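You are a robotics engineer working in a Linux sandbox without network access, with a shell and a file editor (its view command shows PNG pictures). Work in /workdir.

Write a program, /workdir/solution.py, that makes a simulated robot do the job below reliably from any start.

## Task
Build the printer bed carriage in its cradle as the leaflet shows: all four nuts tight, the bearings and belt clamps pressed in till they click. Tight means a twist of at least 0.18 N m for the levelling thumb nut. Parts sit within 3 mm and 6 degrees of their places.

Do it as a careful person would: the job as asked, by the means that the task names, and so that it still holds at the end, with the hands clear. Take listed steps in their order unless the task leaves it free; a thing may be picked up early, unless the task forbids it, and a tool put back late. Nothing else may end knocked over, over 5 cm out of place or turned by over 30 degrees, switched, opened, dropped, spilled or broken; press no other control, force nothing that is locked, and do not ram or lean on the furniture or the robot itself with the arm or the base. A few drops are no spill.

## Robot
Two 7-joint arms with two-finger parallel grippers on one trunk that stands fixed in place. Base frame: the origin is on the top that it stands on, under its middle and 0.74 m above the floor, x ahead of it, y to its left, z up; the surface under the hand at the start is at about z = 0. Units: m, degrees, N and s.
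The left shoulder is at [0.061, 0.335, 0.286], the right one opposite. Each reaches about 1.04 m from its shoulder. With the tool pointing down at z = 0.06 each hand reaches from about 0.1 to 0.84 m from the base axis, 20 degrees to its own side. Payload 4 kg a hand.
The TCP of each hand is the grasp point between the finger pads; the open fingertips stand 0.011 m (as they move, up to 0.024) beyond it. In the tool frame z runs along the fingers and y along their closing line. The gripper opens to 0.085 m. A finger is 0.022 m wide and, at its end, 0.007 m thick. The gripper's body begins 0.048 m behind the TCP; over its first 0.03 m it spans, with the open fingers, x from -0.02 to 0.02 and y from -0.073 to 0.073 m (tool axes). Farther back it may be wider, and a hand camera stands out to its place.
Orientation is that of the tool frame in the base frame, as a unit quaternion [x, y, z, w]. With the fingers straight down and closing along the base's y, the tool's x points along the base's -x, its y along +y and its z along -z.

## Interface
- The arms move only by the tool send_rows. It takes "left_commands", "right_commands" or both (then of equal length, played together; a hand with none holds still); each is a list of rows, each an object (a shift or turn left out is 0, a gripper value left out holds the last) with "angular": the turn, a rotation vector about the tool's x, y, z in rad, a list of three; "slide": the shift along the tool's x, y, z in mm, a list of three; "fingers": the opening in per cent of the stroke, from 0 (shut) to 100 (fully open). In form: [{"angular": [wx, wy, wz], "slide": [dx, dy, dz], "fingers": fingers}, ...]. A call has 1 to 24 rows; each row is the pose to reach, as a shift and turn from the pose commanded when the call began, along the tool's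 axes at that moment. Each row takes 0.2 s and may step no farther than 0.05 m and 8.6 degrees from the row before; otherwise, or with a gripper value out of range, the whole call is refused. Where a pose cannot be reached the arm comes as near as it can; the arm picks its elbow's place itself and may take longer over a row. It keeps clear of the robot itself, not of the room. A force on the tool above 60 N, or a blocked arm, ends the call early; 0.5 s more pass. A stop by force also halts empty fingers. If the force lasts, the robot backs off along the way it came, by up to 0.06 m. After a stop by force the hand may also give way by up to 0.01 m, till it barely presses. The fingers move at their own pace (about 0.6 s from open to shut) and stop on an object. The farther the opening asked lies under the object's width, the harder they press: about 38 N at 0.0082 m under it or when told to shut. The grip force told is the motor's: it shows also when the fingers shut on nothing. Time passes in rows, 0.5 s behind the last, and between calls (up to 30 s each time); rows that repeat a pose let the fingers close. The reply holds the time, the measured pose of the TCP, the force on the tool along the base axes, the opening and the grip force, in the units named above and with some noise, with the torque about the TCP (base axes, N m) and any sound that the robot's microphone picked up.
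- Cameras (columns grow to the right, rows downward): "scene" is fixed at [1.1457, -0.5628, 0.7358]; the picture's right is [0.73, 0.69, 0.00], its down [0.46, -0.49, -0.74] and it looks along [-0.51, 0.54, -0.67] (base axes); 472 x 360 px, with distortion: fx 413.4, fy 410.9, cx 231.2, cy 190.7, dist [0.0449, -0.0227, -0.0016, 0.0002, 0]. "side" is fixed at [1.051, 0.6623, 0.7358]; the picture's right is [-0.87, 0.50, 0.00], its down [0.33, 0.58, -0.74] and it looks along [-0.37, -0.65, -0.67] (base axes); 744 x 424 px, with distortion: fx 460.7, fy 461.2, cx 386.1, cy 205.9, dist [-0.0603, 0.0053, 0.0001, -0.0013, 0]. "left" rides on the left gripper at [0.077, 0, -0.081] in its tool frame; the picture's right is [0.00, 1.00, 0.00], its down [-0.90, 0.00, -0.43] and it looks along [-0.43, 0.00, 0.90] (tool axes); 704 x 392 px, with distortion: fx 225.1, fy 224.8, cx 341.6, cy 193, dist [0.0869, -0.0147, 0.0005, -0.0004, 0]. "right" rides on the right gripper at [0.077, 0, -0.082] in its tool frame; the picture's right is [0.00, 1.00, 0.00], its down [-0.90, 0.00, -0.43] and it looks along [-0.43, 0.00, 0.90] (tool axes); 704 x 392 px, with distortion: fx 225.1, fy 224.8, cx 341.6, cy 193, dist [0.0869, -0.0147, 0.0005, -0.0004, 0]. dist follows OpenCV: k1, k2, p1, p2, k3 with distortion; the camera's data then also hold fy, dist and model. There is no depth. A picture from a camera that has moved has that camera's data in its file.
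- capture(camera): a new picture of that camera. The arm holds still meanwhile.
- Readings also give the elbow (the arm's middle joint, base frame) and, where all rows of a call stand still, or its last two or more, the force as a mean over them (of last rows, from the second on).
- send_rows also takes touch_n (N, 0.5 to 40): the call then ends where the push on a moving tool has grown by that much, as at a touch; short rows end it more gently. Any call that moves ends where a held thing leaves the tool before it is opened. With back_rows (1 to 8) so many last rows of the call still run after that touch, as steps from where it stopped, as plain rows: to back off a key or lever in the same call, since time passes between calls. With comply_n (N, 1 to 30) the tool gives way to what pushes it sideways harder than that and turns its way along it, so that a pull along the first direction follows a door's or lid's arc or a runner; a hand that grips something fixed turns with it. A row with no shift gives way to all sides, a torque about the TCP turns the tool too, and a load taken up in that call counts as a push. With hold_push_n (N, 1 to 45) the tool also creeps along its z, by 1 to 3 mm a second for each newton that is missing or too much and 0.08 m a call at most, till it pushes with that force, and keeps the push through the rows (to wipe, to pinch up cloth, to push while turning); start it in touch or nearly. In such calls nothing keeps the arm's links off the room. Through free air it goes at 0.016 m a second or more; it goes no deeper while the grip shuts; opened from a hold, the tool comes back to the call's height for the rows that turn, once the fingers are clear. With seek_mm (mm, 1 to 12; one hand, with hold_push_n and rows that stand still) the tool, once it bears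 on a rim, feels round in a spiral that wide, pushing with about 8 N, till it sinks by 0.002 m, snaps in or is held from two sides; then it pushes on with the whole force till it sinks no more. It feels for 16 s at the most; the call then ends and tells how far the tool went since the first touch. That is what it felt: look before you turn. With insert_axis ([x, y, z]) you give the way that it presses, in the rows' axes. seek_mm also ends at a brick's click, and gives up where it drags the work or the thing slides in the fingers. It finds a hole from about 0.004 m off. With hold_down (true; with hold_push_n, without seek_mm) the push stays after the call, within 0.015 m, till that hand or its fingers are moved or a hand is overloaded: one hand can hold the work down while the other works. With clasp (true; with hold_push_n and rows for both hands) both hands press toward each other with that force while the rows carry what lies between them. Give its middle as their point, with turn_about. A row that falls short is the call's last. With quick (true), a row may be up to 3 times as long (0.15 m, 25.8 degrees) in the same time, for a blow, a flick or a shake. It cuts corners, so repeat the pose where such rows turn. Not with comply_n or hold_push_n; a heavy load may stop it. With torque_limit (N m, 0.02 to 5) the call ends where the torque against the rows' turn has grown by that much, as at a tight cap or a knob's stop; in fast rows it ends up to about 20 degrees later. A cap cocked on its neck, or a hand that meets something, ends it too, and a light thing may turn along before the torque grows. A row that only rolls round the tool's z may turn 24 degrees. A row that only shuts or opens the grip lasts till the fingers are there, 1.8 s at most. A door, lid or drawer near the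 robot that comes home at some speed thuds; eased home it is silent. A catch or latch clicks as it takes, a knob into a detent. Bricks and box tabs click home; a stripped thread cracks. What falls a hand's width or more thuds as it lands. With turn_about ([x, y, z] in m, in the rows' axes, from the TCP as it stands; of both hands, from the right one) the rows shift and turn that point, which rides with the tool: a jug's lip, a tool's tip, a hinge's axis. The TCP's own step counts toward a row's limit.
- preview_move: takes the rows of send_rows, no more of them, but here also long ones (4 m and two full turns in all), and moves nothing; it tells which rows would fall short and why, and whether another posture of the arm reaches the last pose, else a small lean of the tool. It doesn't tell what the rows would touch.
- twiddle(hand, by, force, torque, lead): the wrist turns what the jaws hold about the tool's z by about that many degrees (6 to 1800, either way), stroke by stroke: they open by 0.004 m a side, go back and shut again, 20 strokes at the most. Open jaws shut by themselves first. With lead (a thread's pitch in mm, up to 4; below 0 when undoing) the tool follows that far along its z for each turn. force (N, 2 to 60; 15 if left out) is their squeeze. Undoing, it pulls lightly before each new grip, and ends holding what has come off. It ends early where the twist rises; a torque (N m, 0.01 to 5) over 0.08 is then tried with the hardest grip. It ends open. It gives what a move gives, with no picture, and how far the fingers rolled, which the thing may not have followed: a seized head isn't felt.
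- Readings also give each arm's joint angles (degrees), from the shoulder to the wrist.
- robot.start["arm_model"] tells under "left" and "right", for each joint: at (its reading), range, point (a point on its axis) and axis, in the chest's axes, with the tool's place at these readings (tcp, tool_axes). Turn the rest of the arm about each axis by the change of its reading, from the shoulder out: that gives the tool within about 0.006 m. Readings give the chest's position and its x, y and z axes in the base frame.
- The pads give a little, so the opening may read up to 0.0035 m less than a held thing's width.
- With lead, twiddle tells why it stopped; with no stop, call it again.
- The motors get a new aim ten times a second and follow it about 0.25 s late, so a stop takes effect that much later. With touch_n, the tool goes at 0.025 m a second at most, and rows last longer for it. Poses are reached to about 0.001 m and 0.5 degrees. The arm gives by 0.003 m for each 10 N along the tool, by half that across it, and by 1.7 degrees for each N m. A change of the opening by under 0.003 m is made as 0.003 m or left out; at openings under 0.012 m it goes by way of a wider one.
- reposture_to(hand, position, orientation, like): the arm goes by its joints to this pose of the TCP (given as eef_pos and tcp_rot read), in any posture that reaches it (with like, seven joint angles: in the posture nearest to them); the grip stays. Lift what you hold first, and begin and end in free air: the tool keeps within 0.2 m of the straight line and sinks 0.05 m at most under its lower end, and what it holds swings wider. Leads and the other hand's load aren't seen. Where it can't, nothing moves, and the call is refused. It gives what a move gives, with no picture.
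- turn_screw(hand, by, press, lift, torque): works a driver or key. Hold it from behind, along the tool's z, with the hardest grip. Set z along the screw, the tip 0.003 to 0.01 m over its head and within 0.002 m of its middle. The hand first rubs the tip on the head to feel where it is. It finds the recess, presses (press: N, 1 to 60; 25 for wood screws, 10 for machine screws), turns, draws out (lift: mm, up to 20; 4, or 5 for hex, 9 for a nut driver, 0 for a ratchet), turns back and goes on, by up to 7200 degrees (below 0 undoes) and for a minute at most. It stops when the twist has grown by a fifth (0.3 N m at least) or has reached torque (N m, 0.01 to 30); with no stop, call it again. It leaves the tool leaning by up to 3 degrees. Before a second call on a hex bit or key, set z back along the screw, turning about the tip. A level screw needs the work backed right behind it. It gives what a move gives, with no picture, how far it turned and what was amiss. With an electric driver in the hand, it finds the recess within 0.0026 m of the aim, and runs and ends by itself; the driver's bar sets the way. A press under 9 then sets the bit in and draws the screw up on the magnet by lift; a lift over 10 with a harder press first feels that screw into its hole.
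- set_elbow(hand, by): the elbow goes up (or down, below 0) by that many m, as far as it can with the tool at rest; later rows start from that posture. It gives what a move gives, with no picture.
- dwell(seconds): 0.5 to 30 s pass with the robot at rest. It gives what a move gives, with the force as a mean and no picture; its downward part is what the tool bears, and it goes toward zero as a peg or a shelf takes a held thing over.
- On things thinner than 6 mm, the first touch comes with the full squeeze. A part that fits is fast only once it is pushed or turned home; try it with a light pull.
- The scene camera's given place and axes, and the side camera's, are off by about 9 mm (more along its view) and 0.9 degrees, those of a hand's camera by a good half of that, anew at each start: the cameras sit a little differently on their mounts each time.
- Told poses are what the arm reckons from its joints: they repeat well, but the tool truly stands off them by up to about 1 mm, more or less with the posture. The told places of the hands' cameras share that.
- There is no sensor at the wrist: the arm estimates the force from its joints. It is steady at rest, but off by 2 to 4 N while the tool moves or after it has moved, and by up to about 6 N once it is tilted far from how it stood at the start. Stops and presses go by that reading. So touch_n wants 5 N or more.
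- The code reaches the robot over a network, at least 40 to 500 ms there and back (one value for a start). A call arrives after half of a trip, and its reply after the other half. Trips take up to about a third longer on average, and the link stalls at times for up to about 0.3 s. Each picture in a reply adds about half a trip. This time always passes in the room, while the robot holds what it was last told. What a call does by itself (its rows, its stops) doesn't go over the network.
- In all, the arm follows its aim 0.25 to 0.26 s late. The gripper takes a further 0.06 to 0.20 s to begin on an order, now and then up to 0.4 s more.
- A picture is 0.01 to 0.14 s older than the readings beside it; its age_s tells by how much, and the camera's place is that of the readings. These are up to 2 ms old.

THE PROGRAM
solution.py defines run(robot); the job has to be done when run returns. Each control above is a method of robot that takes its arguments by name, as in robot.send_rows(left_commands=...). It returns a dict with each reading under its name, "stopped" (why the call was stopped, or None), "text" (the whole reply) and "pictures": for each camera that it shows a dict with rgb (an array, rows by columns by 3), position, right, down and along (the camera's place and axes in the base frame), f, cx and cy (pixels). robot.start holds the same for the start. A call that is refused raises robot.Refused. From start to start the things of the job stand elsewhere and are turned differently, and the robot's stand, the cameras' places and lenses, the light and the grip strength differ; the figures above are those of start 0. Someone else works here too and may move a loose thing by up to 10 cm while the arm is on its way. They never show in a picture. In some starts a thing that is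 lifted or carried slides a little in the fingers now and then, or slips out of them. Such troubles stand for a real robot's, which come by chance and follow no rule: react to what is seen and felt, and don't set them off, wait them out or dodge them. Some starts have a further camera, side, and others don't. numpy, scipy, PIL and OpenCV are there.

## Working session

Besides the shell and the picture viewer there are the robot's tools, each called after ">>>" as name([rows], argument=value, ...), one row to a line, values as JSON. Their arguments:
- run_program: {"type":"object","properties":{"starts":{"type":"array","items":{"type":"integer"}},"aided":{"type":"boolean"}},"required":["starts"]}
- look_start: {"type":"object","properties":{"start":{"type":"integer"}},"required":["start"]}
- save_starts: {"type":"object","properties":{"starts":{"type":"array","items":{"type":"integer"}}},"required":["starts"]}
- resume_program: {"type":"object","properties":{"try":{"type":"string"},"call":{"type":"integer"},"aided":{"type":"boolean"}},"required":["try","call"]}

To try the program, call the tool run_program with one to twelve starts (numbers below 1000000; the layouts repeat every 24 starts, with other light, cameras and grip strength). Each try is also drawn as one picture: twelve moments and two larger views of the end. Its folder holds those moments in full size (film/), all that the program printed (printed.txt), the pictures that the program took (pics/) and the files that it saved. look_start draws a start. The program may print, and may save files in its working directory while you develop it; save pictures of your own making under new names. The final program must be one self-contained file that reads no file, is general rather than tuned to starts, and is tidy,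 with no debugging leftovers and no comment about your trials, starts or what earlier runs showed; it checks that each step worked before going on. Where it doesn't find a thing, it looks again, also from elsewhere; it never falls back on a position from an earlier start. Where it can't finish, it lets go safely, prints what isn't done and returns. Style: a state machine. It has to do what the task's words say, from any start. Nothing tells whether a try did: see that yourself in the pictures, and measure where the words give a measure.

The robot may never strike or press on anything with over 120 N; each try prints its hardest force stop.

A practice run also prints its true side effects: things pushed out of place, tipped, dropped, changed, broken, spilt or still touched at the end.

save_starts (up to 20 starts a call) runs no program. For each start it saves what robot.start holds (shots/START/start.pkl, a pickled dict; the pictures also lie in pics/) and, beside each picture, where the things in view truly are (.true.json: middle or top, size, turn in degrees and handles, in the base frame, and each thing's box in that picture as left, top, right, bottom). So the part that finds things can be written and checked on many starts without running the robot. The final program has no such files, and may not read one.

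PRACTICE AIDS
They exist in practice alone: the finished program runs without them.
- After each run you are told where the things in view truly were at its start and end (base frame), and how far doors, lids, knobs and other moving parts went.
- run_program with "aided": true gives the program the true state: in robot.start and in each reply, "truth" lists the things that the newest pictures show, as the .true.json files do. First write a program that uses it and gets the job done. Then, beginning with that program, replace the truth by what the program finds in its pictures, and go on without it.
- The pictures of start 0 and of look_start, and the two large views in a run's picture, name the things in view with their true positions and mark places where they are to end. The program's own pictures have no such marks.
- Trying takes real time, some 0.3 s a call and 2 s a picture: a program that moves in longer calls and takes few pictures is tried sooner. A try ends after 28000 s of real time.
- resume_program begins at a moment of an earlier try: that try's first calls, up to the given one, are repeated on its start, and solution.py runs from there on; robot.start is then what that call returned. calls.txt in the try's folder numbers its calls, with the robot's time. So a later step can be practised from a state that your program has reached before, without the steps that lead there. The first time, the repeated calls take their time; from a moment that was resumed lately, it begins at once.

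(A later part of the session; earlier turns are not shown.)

```bash
cd /workdir && cat src/d_fit.py src/e_parts.py
```

```text
# ---------------------------------------------------------------- fitting drawings to pictures

def match(chart, evidence, wanted, unwanted, yaws):
    """The place where the evidence fills the wanted shapes and avoids the others; gives its pose and score."""
    half = int(max(norm(solid[:, :2]).max() for solid in wanted + unwanted) / chart.cell) + 1
    best = (np.eye(4), -np.inf)
    for yaw in yaws:
        masks = np.zeros((2, 2 * half + 1, 2 * half + 1), np.float32)
        for mask, solids in zip(masks, (wanted, unwanted)):
            for solid in solids:
                corners = carry(spin(Z, yaw), solid)[:, 1::-1] / chart.cell + half
                cv2.fillConvexPoly(mask, cv2.convexHull(np.round(corners * 16).astype(np.int32)), 1, shift=4)
        masks[1] *= 1 - masks[0]
        kernel = masks[0] / masks[0].sum() - masks[1] / masks[1].sum()
        scores = cv2.filter2D(evidence, -1, kernel, borderType=cv2.BORDER_CONSTANT)
        cell = np.unravel_index(scores.argmax(), scores.shape)
        if scores[cell] > best[1]:
            best = (shift(*chart.points[cell][:2]) @ spin(Z, yaw), float(scores[cell]))
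    return best


def outline(view, solids, screens, spacing=2.5):
    """Points on the visible outline of a group of convex solids, and the outward directions in the picture."""
    hulls = []
    for solid in [*solids, *screens]:
        flat = view.flatten(solid) * view.focal[0]
        order = cv2.convexHull(flat.astype(np.float32), returnPoints=False)[:, 0]
        sides = np.roll(flat[order], -1, 0) - flat[order]
        lengths = np.maximum(norm(sides), 1e-6)
        hulls.append((solid[order], flat[order], sides[:, ::-1] * (1, -1) / lengths[:, None], lengths))
    points, normals = [], []
    for index, (ring, _, outward, lengths) in enumerate(hulls[:len(solids)]):
        ends = np.cumsum(lengths)
        along = np.arange(spacing / 2, ends[-1], max(spacing, ends[-1] / 400))
        side = np.searchsorted(ends, along)
        shares = 1 - (ends[side] - along) / lengths[side]
        samples = ring[side] + shares[:, None] * (np.roll(ring, -1, 0) - ring)[side]
        probes = view.flatten(samples) * view.focal[0] + 1.5 * outward[side]
        keep = view.inside(view.project(samples), 6)
        for other, (_, corners, walls, _) in enumerate(hulls):
            if other != index:
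                keep &= (probes @ walls.T - (corners * walls).sum(1)).max(1) > (1.0 if other < len(solids) else 2.5)
        points.append(samples[keep])
        normals.append(outward[side][keep])
    return np.vstack(points), np.vstack(normals)


def sample_across(image, pixels, normals, steps):
    """The image along short lines through the pixels, averaged over a narrow band."""
    lines = pixels[:, None] + steps[:, None] * normals[:, None]
    sideways = normals[:, None, ::-1] * (1, -1)
    return np.mean([cv2.remap(image, (lines + side * sideways).astype(np.float32), None, cv2.INTER_LINEAR,
                              borderMode=cv2.BORDER_REPLICATE) for side in (-0.8, 0, 0.8)], 0)


def find_edges(rgb, likeness, pixels, normals, reach):
    """Where a colour ends along each normal, to a fraction of a pixel, and whether it clearly ends there."""
    steps = np.arange(-reach - 1.5, reach + 1.6, 0.5)
    profile = sample_across(likeness, pixels, normals, steps)
    drops = (profile[:, :-6] - profile[:, 6:]) * (1 - 0.25 * (steps[3:-3] / reach) ** 2)
    edges = pixels + steps[3:-3][drops.argmax(1), None] * normals
    found = drops.max(1) > 0.3
    window = np.arange(-2.25, 2.3, 0.5)
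    for _ in range(2):
        colours = sample_across(rgb, edges, normals, window)
        inner, outer = colours[:, :1], colours[:, -1:]
        share = ((colours - outer) * (inner - outer)).sum(-1) / (((inner - outer) ** 2).sum(-1) + 1e-9)
        edges = edges + np.clip(0.5 * share.sum(1) - 2.5, -1, 1)[:, None] * normals
    return edges, found


def measure_outline(view, layers, place, reach, screens=()):
    """Pairs points of a drawing with the edges in the picture: points, normals, edges and how many were sought."""
    pairs, sought = [np.zeros((0, 7))], 0
    for layer in layers:
        points, normals = outline(view, placed(place, layer.solids),
                                  [*placed(place, layer.screens), *view.screens, *screens])
        if len(points):
            edges, found = find_edges(view.rgb, view.map(layer.colour), view.project(points), normals, reach)
            pairs.append(np.hstack([carry(inverse(place), points), normals, edges])[found])
            sought += len(points)
    pairs = np.vstack(pairs)
    return pairs[:, :3], pairs[:, 3:5], pairs[:, 5:], sought


Layer = namedtuple("Layer", "colour solids screens", defaults=((),))
Fit = namedtuple("Fit", "pose support count")


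def fit(views, layers, guess, frame, spread, reaches=(6, 4, 2, 2), screens=()):
    """Moves a drawing till its outline lies on the edges in the pictures.

    `spread` tells how far the guess may be off along and about the axes of `frame`, in millimetres and degrees.
    The support is the share of the outline that ends up on an edge.
    """
    def moved(change):
        return frame @ pose(change[:3] * spread[:3] * MM, change[3:] * spread[3:] * DEG) @ inverse(frame) @ guess

    def misses(change):
        place = moved(change)
        return np.concatenate([((view.project(carry(place, points)) - edges) * normals).sum(1)
                               for view, (points, normals, edges, _) in zip(views, pairs)])

    change = np.zeros(6)
    for reach in reaches:
        pairs = [measure_outline(view, layers, moved(change), reach, screens) for view in views]
        if sum(len(pair[0]) for pair in pairs) < 6:
            return Fit(guess, 0.0, 0)
        for scale in (reach / 2, reach / 4, max(reach / 8, 0.5), max(reach / 8, 0.5)):
            miss = misses(change)
            slopes = np.column_stack([(misses(change + 0.01 * step) - miss) / 0.01 for step in np.eye(6)])
            weighted = slopes.T / (1 + (miss / scale) ** 2)
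            change = change - np.linalg.solve(weighted @ slopes + np.eye(6), weighted @ miss + change)
    count = int((np.abs(misses(change)) < 1.0).sum())
    return Fit(moved(change), count / sum(pair[3] for pair in pairs), count)


def resemblance(view, layer, place, clear):
    """How well a colour fills the shape of a drawing and ends at its outline, from 0 to 1; None if it is hidden."""
    corners = view.project(carry(place, np.vstack(layer.solids)))
    if view.inside(corners).mean() < 0.5:
        return None
    left, top = np.maximum(corners.min(0).astype(int) - 8, 0)
    right, bottom = corners.max(0).astype(int) + 9
    window = np.s_[top:bottom, left:right]
    shape = view.paint(placed(place, layer.solids))[window]
    likeness, shown = view.map(layer.colour)[window], clear[window]
    if (shape & shown).sum() <= 0.5 * shape.sum():
        return None
    rim = widen(shape, int(np.clip(np.sqrt(shape.sum()) / 4, 2, 7))) & ~shape
    return float(likeness[shape & shown].mean() - likeness[rim & shown].sum() / max((rim & shown).sum(), 1))


def calibrate(views, mount, cradle):
    """Finds how a hand's camera sits on the tool from views of the cradle's mat; gives that and the cradle."""
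    def unpack(values):
        return (mount @ pose(values[:3] * MM, values[3:6] * DEG),
                cradle @ pose((*values[6:8] * MM, 0), Z * values[8] * DEG))

    def misses(values):
        camera, place = unpack(values)
        for view in views:
            view.mount(camera)
        return np.concatenate([((view.project(carry(place, points)) - edges) * normals).sum(1) + values[9]
                               for view, (points, normals, edges, _) in zip(views, pairs)] + [0.05 * values])

    values = np.zeros(10)
    for reach in (16, 10, 5, 3, 2):
        pairs = [measure_outline(view, MAT, unpack(values)[1], reach) for view in views]
        values = least_squares(misses, values, loss="soft_l1", f_scale=0.3).x
        support = (np.abs(misses(values)) < 0.8).sum() / (sum(pair[3] for pair in pairs) + 10)
    if support < 0.6:
        raise Trouble("the cradle's mat does not show clearly")
    return unpack(values)
# ---------------------------------------------------------------- colours

def tint(rgb):
    """Hue in degrees (-180 to 180), saturation and value."""
    hue, saturation, value = np.moveaxis(cv2.cvtColor(rgb, cv2.COLOR_RGB2HSV), -1, 0)
    return (hue + 180) % 360 - 180, saturation, value


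def green(rgb):
    red, middle, blue = np.moveaxis(rgb, -1, 0)
    return soft((middle - red) / (middle + 20), 0.02, 0.16) * soft((middle - blue) / (middle + 20), -0.1, 0.0)


def crimson(rgb):
    hue, saturation, value = tint(rgb)
    return soft(hue, 11, 6) * soft(hue, -30, -20) * soft(saturation, 0.25, 0.4) * soft(value, 20, 40)


def orange(rgb):
    hue, saturation, value = tint(rgb)
    return (soft(hue - 15 * saturation, 17.5, 13.5) * soft(hue, 4, 9) * soft(saturation, 0.25, 0.4)
            * soft(value, 20, 40))


def heater(rgb):
    hue, saturation, _ = tint(rgb)
    return soft(hue - 15 * saturation, 17.5, 13.5) * soft(hue, -20, -10) * soft(saturation, 0.18, 0.4)


def yellow(rgb):
    hue, saturation, _ = tint(rgb)
    coils = soft(hue, 35, 40) * soft(hue, 70, 60) * soft(saturation, 0.45, 0.6)
    return cv2.morphologyEx(coils, cv2.MORPH_CLOSE, cv2.getStructuringElement(cv2.MORPH_ELLIPSE, (5, 5)))


def grey(rgb):
    red, middle, blue = np.moveaxis(rgb, -1, 0)
    return soft((red - blue) / (red + 15), 0.3, 0.15) * soft((middle - red) / (middle + 20), 0.16, 0.08)


def dark(rgb):
    return grey(rgb) * soft(rgb[..., 0] / np.percentile(rgb[::4, ::4, 0], 75), 0.9, 0.7)


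def pale(rgb):
    return grey(rgb) * soft(rgb[..., 0] / np.percentile(rgb[::4, ::4, 0], 75), 0.6, 0.9)


# ---------------------------------------------------------------- the bench

CORNERS = list(product((1, -1), repeat=2))
MAT_TOP = 0.010
STOPS = ([block(sx * 37, sx * 63, sy * 79, sy * 88, 0, 20) for sx, sy in CORNERS]
         + [block(sx * 101, sx * 110, sy * 25, sy * 51, 0, 20) for sx, sy in CORNERS])
BOARD = block(-121, 121, -99, 99, 0, 10)
MAT = [Layer(green, [block(-100, 100, -78, 78, 9.9, 10)], STOPS)]

# Patches of the mat, of its board and of the bench, with their colours under neutral light.
SWATCHES = [([block(-95, 95, -72, 72, 9.9, 10)], (0.73, 1, 0.79)),
            ([block(-30, 30, side * 84, side * 94, 9.9, 10) for side in (1, -1)], (1.18, 1, 0.73)),
            ([block(-400, 400, side * 115, side * 170, 0, 0.1) for side in (1, -1)], (1.33, 1, 0.68))]

# The leaflet's frame is the middle of its foot line, with x toward the reader.
LEAFLET = [block(-195, -step * 17, -215, 215, step * 33.5, step * 33.5 + 33.5) for step in range(8)]

# The bench's frame is the cradle's middle, with x away from the robot. Stock stands behind the work,
# and other people's things beside it.
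SURROUNDINGS = [block(-600, -365, -700, 700, 0, 100), block(-600, 250, 660, 1500, 0, 270)]
WORKPLACE = block(-370, 210, -620, 640, 0, 0)
OVERVIEW = [(0.03, 0.3, 0), (-0.18, 0.3, 0), (0.03, -0.3, 0), (-0.18, -0.3, 0)]
CLOSE_VIEWS = [(x, y * side, 0) for y in (0.46, 0.23, 0, -0.23, -0.46) for x, side in ((0.05, 1), (-0.2, 1))]
LEAFLET_ANYWHERE = [solid * (1, 1.7, 1) - (0.27, 0, 0) for solid in LEAFLET]


# ---------------------------------------------------------------- the parts

Grasp = namedtuple("Grasp", "tool width cost")
LEANS = np.arange(-37.5, 46, 7.5) * DEG
HALF_TURN = [np.eye(4), spin(Z, np.pi)]
ANY_TURN = [spin(Z, angle) for angle in np.arange(0, 360, 15) * DEG]


@dataclass(eq=False)
class Kind:
    """A sort of part: how it looks, the room it takes, the ways it can lie, and how it may be held."""
    name: str
    count: int
    layers: list
    bulk: list
    rests: list
    symmetries: list
    grasps: list


def pinch(heading, lean, width, corner, cost=0.0):
    """A grasp with the lowest corner of the pads at `corner`: so far behind the part's axis, and so high."""
    side = 1 if lean >= 0 else -1
    tool = (spin(Z, heading * DEG) @ shift(-side * corner[0] * MM, 0, corner[1] * MM) @ pointing(0, lean)
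            @ shift(side * PAD_HALF_WIDTH, 0, -reach_of_fingers(width * MM)))
    return Grasp(tool, width * MM, cost + 0.8 * lean ** 2)


def top_grasps(heading, width, floor, cost=0.0):
    """Grasps from above at several leans, with the pads reaching down to a height."""
    return [pinch(heading, lean, width, (11 * np.cos(lean) * (1 - abs(lean) / (50 * DEG)), floor), cost)
            for lean in LEANS]


def tipping_grasps(heading, width, half_depth):
    """Slanted grasps whose pads clear the bench both when the part lies and when it stands."""
    return [pinch(heading, side * lean, width, (22 * np.cos(lean) - half_depth + 2, 2))
            for lean in np.arange(30, 66, 5) * DEG for side in (1, -1)]


def lying_grasps(lying, grasps):
    """Grasps that are drawn for a part as it lies, from either side, in the part's own frame."""
    return [grasp._replace(tool=inverse(lying) @ turn @ grasp.tool) for grasp in grasps for turn in HALF_TURN]


BED_TOP = 3
STUD_TOP = 34
STUDS = [(sx * 85, sy * 63) for sx, sy in ((1, 1), (-1, -1), (-1, 1), (1, -1))]
TERMINAL = block(-15.5, 15.5, -11, 11, BED_TOP, 18)
STUD_RODS = [rod(x, y, BED_TOP, STUD_TOP, 2.5, 8) for x, y in STUDS]
BED = Kind(
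    "heated bed", 1,
    [Layer(heater, [block(-96.8, 96.8, -74.5, 74.5, 3.9, 4)], [TERMINAL, *STUD_RODS])],
    [block(-100, 100, -78, 78, 0, BED_TOP), TERMINAL, *STUD_RODS],
    [np.eye(4)], HALF_TURN,
    top_grasps(0, 22, 6.5) + top_grasps(90, 31, 6.5))

SPRING_LENGTH = 20
COIL = rod(0, 0, 0, SPRING_LENGTH, 6)
COIL_LYING = shift(-0.01, 0, 0.006) @ spin(Y, 90 * DEG)
SPRING = Kind(
    "levelling spring", 4, [Layer(yellow, [COIL])], [COIL],
    [np.eye(4), COIL_LYING],
    ANY_TURN + [shift(z=SPRING_LENGTH * MM) @ spin(X, np.pi) @ turn for turn in ANY_TURN],
    top_grasps(0, 12, 7) + tipping_grasps(0, 12, 6) + lying_grasps(COIL_LYING, top_grasps(0, 12, 1.5)))

PLATE_TOP = 4
PLATE_ARMS = [carry(shift(x * MM, y * MM) @ spin(Z, np.arctan2(np.sign(y) * 0.466, np.sign(x))),
                    block(-50, 0, -8.2, 8.2, 0, PLATE_TOP)) for x, y in STUDS]
PLATE_BODY = [block(-45.5, 45.5, -59.5, 59.5, 0, PLATE_TOP), *PLATE_ARMS,
              *(rod(x, y, 0, PLATE_TOP, 12.5) for x, y in STUDS)]
PLATE_FITTINGS = ([block(-33.5, 33.5, -9.6, 9.6, PLATE_TOP, 13), block(-12, 12, -9.5, 9.5, PLATE_TOP, 15)]
                  + [block(-25, 25, y - 5.6, y + 5.6, PLATE_TOP, 7) for y in (44, -44)]
                  + [block(sx * 24.5, sx * 27, sy * 33, sy * 55, PLATE_TOP, 12.7) for sx, sy in CORNERS]
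                  + [block(sx * 14.5, sx * 24.5, y + sy * 8.2, y + sy * 11.3, PLATE_TOP, 18)
                     for sx, sy in CORNERS for y in (44, -44)])
PLATE = Kind(
    "carriage plate", 1,
    [Layer(dark, PLATE_BODY, PLATE_FITTINGS), Layer(green, PLATE_FITTINGS)], PLATE_BODY + PLATE_FITTINGS,
    [np.eye(4)], HALF_TURN,
    top_grasps(0, 19, PLATE_TOP + 2) + top_grasps(90, 67, PLATE_TOP + 2))

WHEEL = rod(0, 0, 3, 13, 15.5)
NUT = Kind(
    "thumb nut", 4, [Layer(crimson, [WHEEL])], [WHEEL, rod(0, 0, 0, 3, 6)],
    [np.eye(4)], ANY_TURN,
    top_grasps(0, 31, 2.5))

# The bearing's frame is its middle, with x along its bore. Only its top looks grey: the rest mirrors the bench.
SLEEVE = carry(spin(Y, 90 * DEG), rod(0, 0, -22.5, 22.5, 7.5))
SHINE = np.vstack([SLEEVE[SLEEVE[:, 2] > 4.5 * MM], carry(spin(Y, 90 * DEG), rod(-1.7, 0, -14, 14, 5.8))])
BEARING = Kind(
    "linear bearing", 2, [Layer(grey, [SHINE])], [SLEEVE],
    [shift(z=0.0075)], HALF_TURN,
    top_grasps(0, 15, -5) + top_grasps(90, 45, -4, cost=0.5))

# The clamp's frame is the end of its tongue, with z toward its head.
CLAMP_SHAPE = [block(-7, 7, -6, 6, 0, 10), block(-9, 9, -8, 8, 10, 20)]
CLAMP_LYING = shift(0, 0.01, 0.008) @ spin(X, 90 * DEG)
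CLAMP = Kind(
    "belt clamp", 2, [Layer(orange, CLAMP_SHAPE)], CLAMP_SHAPE,
    [CLAMP_LYING, np.eye(4)], HALF_TURN,
    top_grasps(90, 18, 12.5) + top_grasps(0, 16, 12.5) + tipping_grasps(90, 18, 8)
    + lying_grasps(CLAMP_LYING, top_grasps(90, 18, 2) + top_grasps(0, 20, 2, cost=0.5)
                   + top_grasps(90, 18, 11.2, cost=1.0) + top_grasps(0, 20, 11.2, cost=2.0)))

TRAY = block(-30, 30, -40, 40, 7.9, 8)
REST = Kind("bearing rest", 1, [Layer(grey, [TRAY])], [block(-30, 30, -40, 40, 0, 12)], [np.eye(4)], HALF_TURN, [])

FLAT = (BED, PLATE, REST)
SMALL = (SPRING, NUT, BEARING, CLAMP)

# The leaflet's steps, in order: the seats of each kind in the frame of its base (None for the cradle),
# and how far over its seat a part meets the rim of its way in.
Fitting = namedtuple("Fitting", "base seats depth")
STACK = (BED_TOP + SPRING_LENGTH) * MM
NUT_ENTRY = 0.0045
ASSEMBLY = {
    BED: Fitting(None, [shift(z=MAT_TOP)], 0.010),
    SPRING: Fitting(BED, [shift(x * MM, y * MM, BED_TOP * MM) for x, y in STUDS], 0.031),
    PLATE: Fitting(BED, [shift(z=STACK)], 0.011),
    NUT: Fitting(BED, [shift(x * MM, y * MM, STACK + PLATE_TOP * MM + NUT_ENTRY) for x, y in STUDS], 0.0025),
    BEARING: Fitting(PLATE, [shift(0, side * 0.044, 0.0145) for side in (1, -1)], 0.007),
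    CLAMP: Fitting(PLATE, [shift(side * 0.023, 0, PLATE_TOP * MM) for side in (1, -1)], 0.009)}
```

```bash
cd /workdir && cat src/ee_find.py src/f_arm.py src/g_station.py
```

```text
# ---------------------------------------------------------------- finding things

# How far a pose may be off, in millimetres and degrees along and about level axes.
ON_THE_BENCH = np.array([4, 4, 0.01, 0.01, 0.01, 8])
PERCHED = np.array([4, 4, 4, 0.01, 8, 8])


class Part:
    def __init__(self, kind, place):
        self.kind, self.pose = kind, place
        self.fitted = False
        self.fast = False

    @property
    def middle(self):
        return carry(self.pose, middle_of(self.kind.bulk))

    @property
    def solids(self):
        return placed(self.pose, self.kind.bulk)


def middle_of(solids):
    corners = np.vstack(solids)
    return (corners.min(0) + corners.max(0)) / 2


def colour_gains(views, cradle):
    """The gains that take a camera's colour cast out of its pictures."""
    casts = []
    for solids, neutral in SWATCHES:
        seen = np.median(np.vstack([view.rgb[view.paint(placed(cradle, solids)) & view.clear()] for view in views]), 0)
        casts.append(np.log(seen / seen[1] / neutral))
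    return np.exp(-np.mean(casts, 0))


def find_cradle(views, near=None):
    if near is None:
        chart, yaws = Chart((0.3, 0.0), np.array([0.8, 1.2]), 0.005, MAT_TOP), np.arange(0, 180, 6) * DEG
    else:
        chart, yaws = Chart(near[:2, 3], 0.2, 0.002, MAT_TOP), yaw_of(near) + np.arange(-12, 13) * DEG
    place, score = match(chart, chart.overlay(views, green), MAT[0].solids, [BOARD], yaws)
    if score < 0.45:
        raise Trouble("the cradle is not in sight")
    return place


def find_leaflet(views, bench):
    chart = Chart(carry(bench, (-0.3, 0, 0)), np.array([0.16, 0.6]), 0.002, 0.0)
    place, score = match(chart, chart.overlay(views, pale), [block(-14, 0, -210, 210, 0, 0)],
                         [block(0, 14, -210, 210, 0, 0), block(-14, 14, -300, 300, 0, 0)],
                         yaw_of(bench) + np.arange(-20, 21) * DEG)
    return place if score > 0.5 else None


def work_chart(bench):
    return Chart(carry(bench, middle_of([WORKPLACE])), np.ptp(WORKPLACE, axis=0)[:2] / 2 + 0.04, 0.003, 0.004)


def best_views(views, point, count):
    """The nearest views that have a point well inside the picture."""
    showing = [view for view in views if view.inside(view.project(point), 12)]
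    return sorted(showing, key=lambda view: norm(view.eye - point))[:count]


def find_flat(kind, views, chart, screens):
    """The pose of a large flat part, or None."""
    layer = kind.layers[0]
    reach = np.abs(np.vstack(layer.solids)).max(0) / MM + 12
    guess, score = match(chart, chart.overlay(views, layer.colour, screens), layer.solids,
                         [block(-reach[0], reach[0], -reach[1], reach[1], 0, 0)], np.arange(0, 180, 3) * DEG)
    if score < 0.35:
        return None
    found = fit(best_views(views, guess[:3, 3], 3), kind.layers, guess, guess, ON_THE_BENCH, screens=screens)
    return found.pose if found.support > 0.4 else None


def spots(kind, view, clear, floor):
    """The pixels in the middle of the spots that have the colour and the size of a small part."""
    layer = kind.layers[0]
    _, _, stats, pixels = cv2.connectedComponentsWithStats(((view.map(layer.colour) > 0.5) & clear).astype(np.uint8))
    for area, pixel in zip(stats[1:, cv2.CC_STAT_AREA], pixels[1:]):
        point = view.meet(pixel, 0.01)
        if area > 20 and floor(point) is not None:
            if 0.35 < area / max(view.paint(placed(shift(*point[:2]) @ kind.rests[0], layer.solids)).sum(), 1) < 2.8:
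                yield point, pixel


def find_small(kind, views, screens, floor):
    """The poses of the small parts of a kind with their scores, the likeliest first.

    `floor` tells the height of what lies at a point, or None where no part is looked for.
    """
    layer, middle = kind.layers[0], np.vstack(kind.layers[0].solids).mean(0)
    clear = {view: view.clear(screens) for view in views}

    def likeness(place, near):
        scores = [resemblance(view, layer, place, clear[view]) for view in near]
        return np.mean([score for score in scores if score is not None] or [0.0])

    sightings = [(view, point, pixel) for view in views for point, pixel in spots(kind, view, clear[view], floor)]
    found = []
    for view, point, pixel in sorted(sightings, key=lambda sighting: norm(sighting[0].eye - sighting[1])):
        if any(score > 0.75 and norm((carry(place, middle) - point)[:2]) < 0.016 for score, place in found):
            continue
        near = [view, *best_views([other for other in views if other is not view and other.shows(point, clear[other])],
                                  point, 2)]
        guesses = []
        for rest, yaw in product(kind.rests, np.arange(0, 360, 15) * DEG):
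            turned = shift(z=floor(point)) @ spin(Z, yaw) @ rest
            centre = carry(turned, middle)
            guesses.append(pose(view.meet(pixel, centre[2]) - centre) @ turned)
        guesses.sort(key=lambda guess: -likeness(guess, near[:2]))
        if likeness(guesses[0], near[:2]) > 0.3:
            fits = [fit(near, kind.layers, guess, pose(carry(guess, middle)), ON_THE_BENCH, (4, 3, 2), screens).pose
                    for guess in guesses[:6]]
            found.append(max(((likeness(place, near), place) for place in fits), key=lambda pair: pair[0]))
    distinct = []
    for score, place in sorted(found, key=lambda pair: -pair[0]):
        if score > 0.45 and all(norm(carry(place, middle) - carry(other, middle)) > 0.014 for _, other in distinct):
            distinct.append((score, place))
    return distinct
# ---------------------------------------------------------------- moving an arm

class Arm:
    """Commands and readings of one arm; `aim` is the pose that the tool was last told to hold."""

    def __init__(self, station, hand):
        self.station, self.hand = station, hand
        start = station.robot.start
        self.kinematics = Kinematics(start["arm_model"][hand], start)
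        self.mount = inverse(self.tool) @ View(start["pictures"][hand]).pose
        self.aim = self.tool
        self.gains = np.ones(3)
        self.cradle = None
        self.load = np.zeros((0, 4))
        outward = np.sign(self.kinematics.shoulder[1]) * 35 * DEG
        self.parking = shift(*self.kinematics.shoulder[:2]) @ spin(Z, outward) @ shift(0.4, 0, 0.33) @ pointing(0, 0)

    def reading(self, name):
        return np.array(self.station.readings[f"{self.hand}_{name}"], float)

    @property
    def tool(self):
        return pose(self.reading("eef_pos"), Rotation.from_quat(self.reading("tcp_rot")).as_rotvec())

    @property
    def joints(self):
        return np.radians(self.reading("joint angles"))

    @property
    def opening(self):
        return float(np.clip(self.reading("width"), 0, STROKE))

    def balls(self, joints, hand):
        links, tool = self.kinematics.link_balls(joints)
        return np.vstack([links, moved_balls(tool, hand)])

    def hand_and_load(self):
        return np.vstack([hand_balls(self.opening), self.load])

    def capture(self):
        """A picture whose pose is reckoned from the tool's, so that both are off in the same way."""
        self.rest()
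        return self.view_of(self.station.robot.capture(camera=self.hand)["pictures"][self.hand])

    def view_of(self, picture):
        view = View(picture, self.gains)
        view.tool = self.tool
        view.mount(self.mount)
        view.screens = placed(view.tool, finger_solids(self.opening))
        return view

    def send(self, poses, fingers=None, **options):
        """One call through these poses; gives the reason for a stop, if any."""
        rows = []
        back = inverse(self.aim)
        for target, opening in zip(poses, np.broadcast_to(fingers, len(poses))):
            step = back @ target
            rows.append({"slide": (step[:3, 3] / MM).tolist(), "angular": turn_of(step).tolist()})
            if opening is not None:
                rows[-1]["fingers"] = float(np.clip(100 * opening / STROKE, 0, 100))
        stopped = self.station.call("send_rows", **{f"{self.hand}_commands": rows}, **options)["stopped"]
        lost = stopped or {"hold_push_n", "comply_n"} & set(options) or not self.near(poses[-1], 0.015)
        self.aim = self.tool if lost else poses[-1]
        return stopped

    def follow(self, path, stride=0.035, **options):
        """Goes through the poses of a path, in rows that are short enough; gives the reason for a stop."""
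        rows = [self.aim]
        for target in path:
            first, step = rows[-1], inverse(rows[-1]) @ target
            count = int(max(norm(step[:3, 3]) / stride, norm(turn_of(step)) / (7.5 * DEG))) + 1
            rows += [between(first, target, (k + 1) / count) for k in range(count)]
        for index in range(1, len(rows), 24):
            stopped = self.send(rows[index:index + 24], **options)
            if stopped or not self.near(rows[index:index + 24][-1], 0.015):
                return stopped or "it fell short"
        return None

    def near(self, target, distance, angle=np.pi):
        step = inverse(self.tool) @ target
        return norm(step[:3, 3]) <= distance and norm(turn_of(step)) <= angle

    def go(self, *path, stride=0.035):
        """Follows a path through free air, where the readings tell how well the aim is known."""
        stopped = self.follow(path, stride)
        arrived = not stopped and self.near(path[-1], 0.006, 3 * DEG)
        self.aim = between(self.aim, self.tool, 0.35 if self.near(self.aim, 0.0015) else 1.0)
        if not arrived:
            raise Trouble(f"the {self.hand} arm did not arrive: {stopped or 'it fell short'}")

    def settle(self, target):
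        """Takes the tool exactly over a place. The joints stick in small steps, so each new try is from higher up."""
        self.go(target, stride=0.01)
        for _ in range(4):
            if apart(self.tool, target) < 0.35 * MM and self.near(target, MM, 0.2 * DEG):
                break
            self.go(raised(target, 0.003), target)

    def set_fingers(self, opening):
        self.send([self.aim], fingers=opening)

    def rest(self, seconds=0.5):
        self.station.call("dwell", seconds=seconds)

    def fits(self, target, obstacles, hand, margin):
        """Whether the arm can stand with its tool at this pose."""
        joints, strain = self.kinematics.solve(target)
        return (np.isfinite(strain[0]) and obstacles.clearance(moved_balls(target, hand)) >= margin
                and obstacles.clearance(self.kinematics.link_balls(joints[0])[0]) >= margin)

    def lifted(self, tool, hand, height):
        """A pose over this one with all of the hand above a height, drawn in or out where reach asks for it."""
        rise = max(height - (carry(tool, hand[:, :3])[:, 2] - hand[:, 3]).min(), 0.0)
        inward = np.append(self.kinematics.shoulder[:2] - tool[:2, 3], 0)
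        for pull in sorted(np.arange(-0.1, 0.21, 0.01), key=abs):
            target = pose(rise * Z + pull * inward / norm(inward)) @ tool
            if np.isfinite(self.kinematics.solve(target)[1][0]):
                return target
        return None

    def route(self, target, obstacles):
        """A clear path to a pose: up, over by way of the joints, and down."""
        hand, here = self.hand_and_load(), self.tool
        least = min(obstacles.clearance(moved_balls(end, hand)) for end in (here, target))
        heights = (0.0, 0.06, 0.075, 0.1, 0.14, 0.2, 0.3)
        for height, bow in product(heights if apart(here, target) < 0.05 else heights[1:], (0.0, 0.12)):
            ends = [self.lifted(end, hand, height) for end in (here, target)]
            if any(end is None for end in ends):
                continue
            first, last = self.kinematics.solve(ends)[0]
            count = int(max(np.abs(last - first).max() / (5 * DEG), norm(ends[1][:3, 3] - ends[0][:3, 3]) / 0.02)) + 1
            over = [self.kinematics.forward(first + share * (last - first))[2] for share in np.arange(1, count) / count]
            over = [raised(step, bow * np.sin(np.pi * (k + 1) / count)) for k, step in enumerate(over)]
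            ramps = [between(low, high, share) for low, high in zip((here, target), ends) for share in (0.3, 0.6, 1)]
            margin = 0.012 if height else min(0.012, least - MM)
            if (all(self.fits(step, obstacles, hand, max(margin, 0.004)) for step in over)
                    and all(self.fits(step, obstacles, hand, min(0.004, least - MM)) for step in ramps)):
                return [ends[0], *over, ends[1], target]
        raise Trouble(f"the {self.hand} arm has no clear way")

    def travel(self, target, obstacles):
        self.go(*self.route(target, obstacles))
        if abs(self.joints[2]) > 12 * DEG and obstacles.clearance(moved_balls(target, self.hand_and_load())) > 0.012:
            self.take_posture(target)

    def take_posture(self, target):
        """Goes by the joints to the posture with the elbow up."""
        reply = self.station.call("reposture_to", hand=self.hand, position=target[:3, 3].tolist(),
                                  orientation=Rotation.from_matrix(target[:3, :3]).as_quat().tolist(),
                                  like=np.degrees(self.kinematics.solve(target)[0][0]).tolist())
        self.aim = self.tool if reply["stopped"] else target
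        if reply["stopped"]:
            raise Trouble(f"the {self.hand} arm did not arrive: {reply['stopped']}")

    def sweep_clearance(self, target, obstacles):
        """The least gap on the way that take_posture would go."""
        first, last = self.joints, self.kinematics.solve(target)[0][0]
        hand = self.hand_and_load()
        return min(obstacles.clearance(self.balls(first + share * (last - first), hand))
                   for share in np.linspace(0.05, 1, 20))


# ---------------------------------------------------------------- the workplace

class Station:
    """The robot at its bench, and what is known of the things on the bench."""

    def __init__(self, robot):
        self.robot = robot
        self.readings = dict(robot.start)
        self.arms = [Arm(self, hand) for hand in ("left", "right")]
        self.working = []
        self.cradle = self.bench = self.leaflet = None
        self.parts = []
        self.clicked = False
        self.failed_holds = Counter()

    def call(self, name, **arguments):
        try:
            reply = getattr(self.robot, name)(**arguments)
        except self.robot.Refused as refusal:
            raise Trouble(f"{name} was refused: {refusal}") from refusal
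        self.readings.update(reply)
        self.clicked |= any(sound in str(reply.get("heard")) for sound in ("snap", "click"))
        return reply

    def obstacles(self, arm, without=(), parked=False):
        """All that this arm has to keep off; with `parked`, the other arm is taken to be out of the way."""
        room = Obstacles()
        room.add(np.eye(4), TRUNK)
        if self.cradle is not None:
            room.add(self.cradle, [BOARD, *STOPS])
            room.add(self.bench, SURROUNDINGS)
            room.add(*((self.bench, LEAFLET_ANYWHERE) if self.leaflet is None else (self.leaflet, LEAFLET)))
        for other in self.arms:
            room.add_balls(np.array([(*other.kinematics.shoulder[:2], z, 0.05) for z in np.arange(0, 0.21, 0.04)]))
            if other is not arm and not (parked and other in self.working):
                balls = other.balls(other.joints, other.hand_and_load())
                room.add_balls(balls[balls[:, 3] > 0] + (0, 0, 0, 0.02))
        for part in self.parts:
            if part not in without:
                room.add(part.pose, part.kind.bulk)
        return room

    def park(self, arm):
        if not arm.near(arm.parking, 0.02):
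            arm.travel(arm.parking, self.obstacles(arm))

    def make_way(self, arm):
        for other in self.working:
            if other is not arm:
                self.park(other)

    def unfold(self, arm):
        """Takes an arm from whatever posture it is in to its parking place, with the elbow up."""
        if arm.tool[2, 3] < arm.parking[2, 3]:
            arm.follow([raised(arm.tool, arm.parking[2, 3] - arm.tool[2, 3])])
        if arm.sweep_clearance(arm.parking, self.obstacles(arm)) < 0.005:
            raise Trouble(f"the {arm.hand} arm has no room to unfold")
        arm.take_posture(arm.parking)

    def look(self, arm, choices):
        """A picture from the best of some tool poses, given with their costs; None if the arm can reach none."""
        self.make_way(arm)
        room, hand = self.obstacles(arm), arm.hand_and_load()
        poses, costs = zip(*choices)
        costs = costs + arm.kinematics.solve(poses)[1]
        for index in np.argsort(costs)[:min(60, np.isfinite(costs).sum())]:
            if arm.fits(poses[index], room, hand, 0.02):
                arm.travel(poses[index], room)
                return arm.capture()
        return None

    def nearest_arm(self, point):
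        return min(self.working, key=lambda arm: norm(arm.kinematics.shoulder[:2] - point[:2]))

    def look_down(self, point, distance, arm=None, heading=None):
        """A picture of a point from as nearly straight above as the arm can manage."""
        sight = CAMERA_LOOKS - 0.1 * CAMERA_DOWN
        choices = [(pose(point) @ pointing(turn, lean) @ pose(-distance * sight - CAMERA_AT),
                    3 * (lean - 22 * DEG) ** 2 + (0 if heading is None else 1 - np.cos(turn - heading)))
                   for turn in np.arange(0, 360, 15) * DEG for lean in np.arange(-30, 61, 7.5) * DEG]
        return self.look(arm or self.nearest_arm(point), choices)

    def view_cradle(self, arm):
        """Pictures of the cradle with the hand rolled to several sides."""
        centre = self.cradle[:3, 3] + MAT_TOP * Z
        outward = centre[:2] - arm.kinematics.shoulder[:2]
        views = []
        for swing, roll, distance in ((0, -100, 0.11), (30, -30, 0.15), (0, 0, 0.08), (-30, 30, 0.15), (0, 100, 0.11)):
            heading = np.arctan2(outward[1], outward[0]) + swing * DEG
            views.append(self.look(arm, [
                (pose(centre) @ pointing(heading, lean) @ spin(Z, roll * DEG) @ shift(z=-distance), 2 * lean ** 2)
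                for lean in np.arange(-40, 61, 5) * DEG]))
        return [view for view in views if view is not None]

    def view_bench(self, arm, points, distance):
        """Pictures of those points of the bench that lie on this arm's side."""
        points = [point for point in carry(self.bench, points) if self.nearest_arm(point) is arm]
        views = [self.look_down(point, distance, arm, yaw_of(self.bench)) for point in points]
        return [view for view in views if view is not None]

    def calibrate(self, arm):
        """Finds how an arm's camera sits and tints; gives the pictures that this took."""
        near = self.view_cradle(arm)
        far = self.view_bench(arm, OVERVIEW, 0.33)
        if len(near) < 3:
            raise Trouble(f"the {arm.hand} arm cannot view the cradle")
        arm.mount, arm.cradle = calibrate(near + far, arm.mount, find_cradle(near, self.cradle))
        arm.gains = colour_gains(near, arm.cradle)
        for view in near + far:
            view.mount(arm.mount)
            view.balance(arm.gains)
        self.set_cradle(arm.cradle)
        return far + near[1::2]

    def set_cradle(self, cradle):
        self.cradle = cradle
        self.bench = max((cradle @ spin(Z, side * 90 * DEG) for side in (1, -1)), key=lambda frame: frame[0, 0])

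    # ------------------------------------------------------------ keeping track of the parts

    def of_kind(self, kind):
        return [part for part in self.parts if part.kind is kind]

    def floor(self, point):
        """The height of what a loose part would lie on at a point; None outside the workplace."""
        if not covers(self.bench, [WORKPLACE], point):
            return None
        beds = [bed.pose[2, 3] + BED_TOP * MM for bed in self.of_kind(BED) if covers(bed.pose, BED.bulk, point)]
        return max([MAT_TOP if covers(self.cradle, [BOARD], point) else 0.0, *beds])

    def screens(self, kind):
        """What may hide a part of this kind in a picture, or look like it."""
        solids = [*TRUNK, *(rod(*arm.kinematics.shoulder[:2] / MM, 0, 340, 50, 12) for arm in self.arms)]
        if self.leaflet is not None:
            solids += placed(self.leaflet, LEAFLET)
        if kind in (BEARING, REST):
            solids += placed(self.cradle, STOPS)
            solids += [solid for part in self.parts if part.kind in FLAT for solid in part.solids]
        return solids + [solid for part in self.parts if part.fitted for solid in part.solids]

    def search(self, kind, views):
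        """The loose parts of a kind that these pictures show, the likeliest first."""
        if kind in FLAT:
            places = [find_flat(kind, views, work_chart(self.bench), self.screens(kind))]
        else:
            places = [place for _, place in find_small(kind, views, self.screens(kind), self.floor)]
        return [Part(kind, place) for place in places if place is not None]

    def take_stock(self, views):
        """Lists the loose parts anew."""
        self.parts = [part for part in self.parts if part.fitted]
        for kind in FLAT + SMALL:
            missing = kind.count - len(self.of_kind(kind))
            self.parts += self.search(kind, views)[:missing] if missing else []

    def loose(self, kind):
        return [part for part in self.of_kind(kind) if not part.fitted]

    def view_closely(self, point, distance=0.16):
        """Pictures of a point from two sides."""
        arm = self.nearest_arm(point)
        outward = point[:2] - arm.kinematics.shoulder[:2]
        views = [self.look_down(point, distance, arm, np.arctan2(outward[1], outward[0]) + swing * DEG)
                 for swing in (-60, 60)]
        if None in views:
            raise Trouble("no camera can be brought close")
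        return views

    def inspect(self, part):
        """Finds from close by how a small part lies, and whether it leans on something."""
        views = self.view_closely(part.middle)
        found = [other for other in self.search(part.kind, views) if norm(other.middle - part.middle) < 0.025]
        if not found:
            raise Trouble(f"the {part.kind.name} is not where it should be")
        part.pose = level = found[0].pose
        self.measure(part, views, PERCHED)
        change = inverse(level) @ part.pose
        if abs(change[2, 0]) < np.sin(5 * DEG) and abs(part.pose[2, 3] - level[2, 3]) < 0.003:
            part.pose = level

    def measure(self, part, views, spread=ON_THE_BENCH):
        """Finds from close pictures where exactly a part is."""
        bottom = np.vstack(part.solids)[:, 2].min()
        around = [solid for other in self.parts if other is not part for solid in other.solids]
        screens = [solid for solid in around + placed(self.cradle, STOPS) if solid[:, 2].max() > bottom + 0.006]
        if part.kind in (SPRING, NUT) and abs(part.pose[2, 2]) > 0.99:
            spread = spread * (1, 1, 1, 1, 1, 0.001)
        frame = pose(part.middle, Z * yaw_of(part.pose))
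        found = fit(views, part.kind.layers, part.pose, frame, spread, (10, 6, 3, 2), screens)
        if found.support < 0.5:
            raise Trouble(f"the {part.kind.name} is not where it should be")
        part.pose = found.pose
        return found
```

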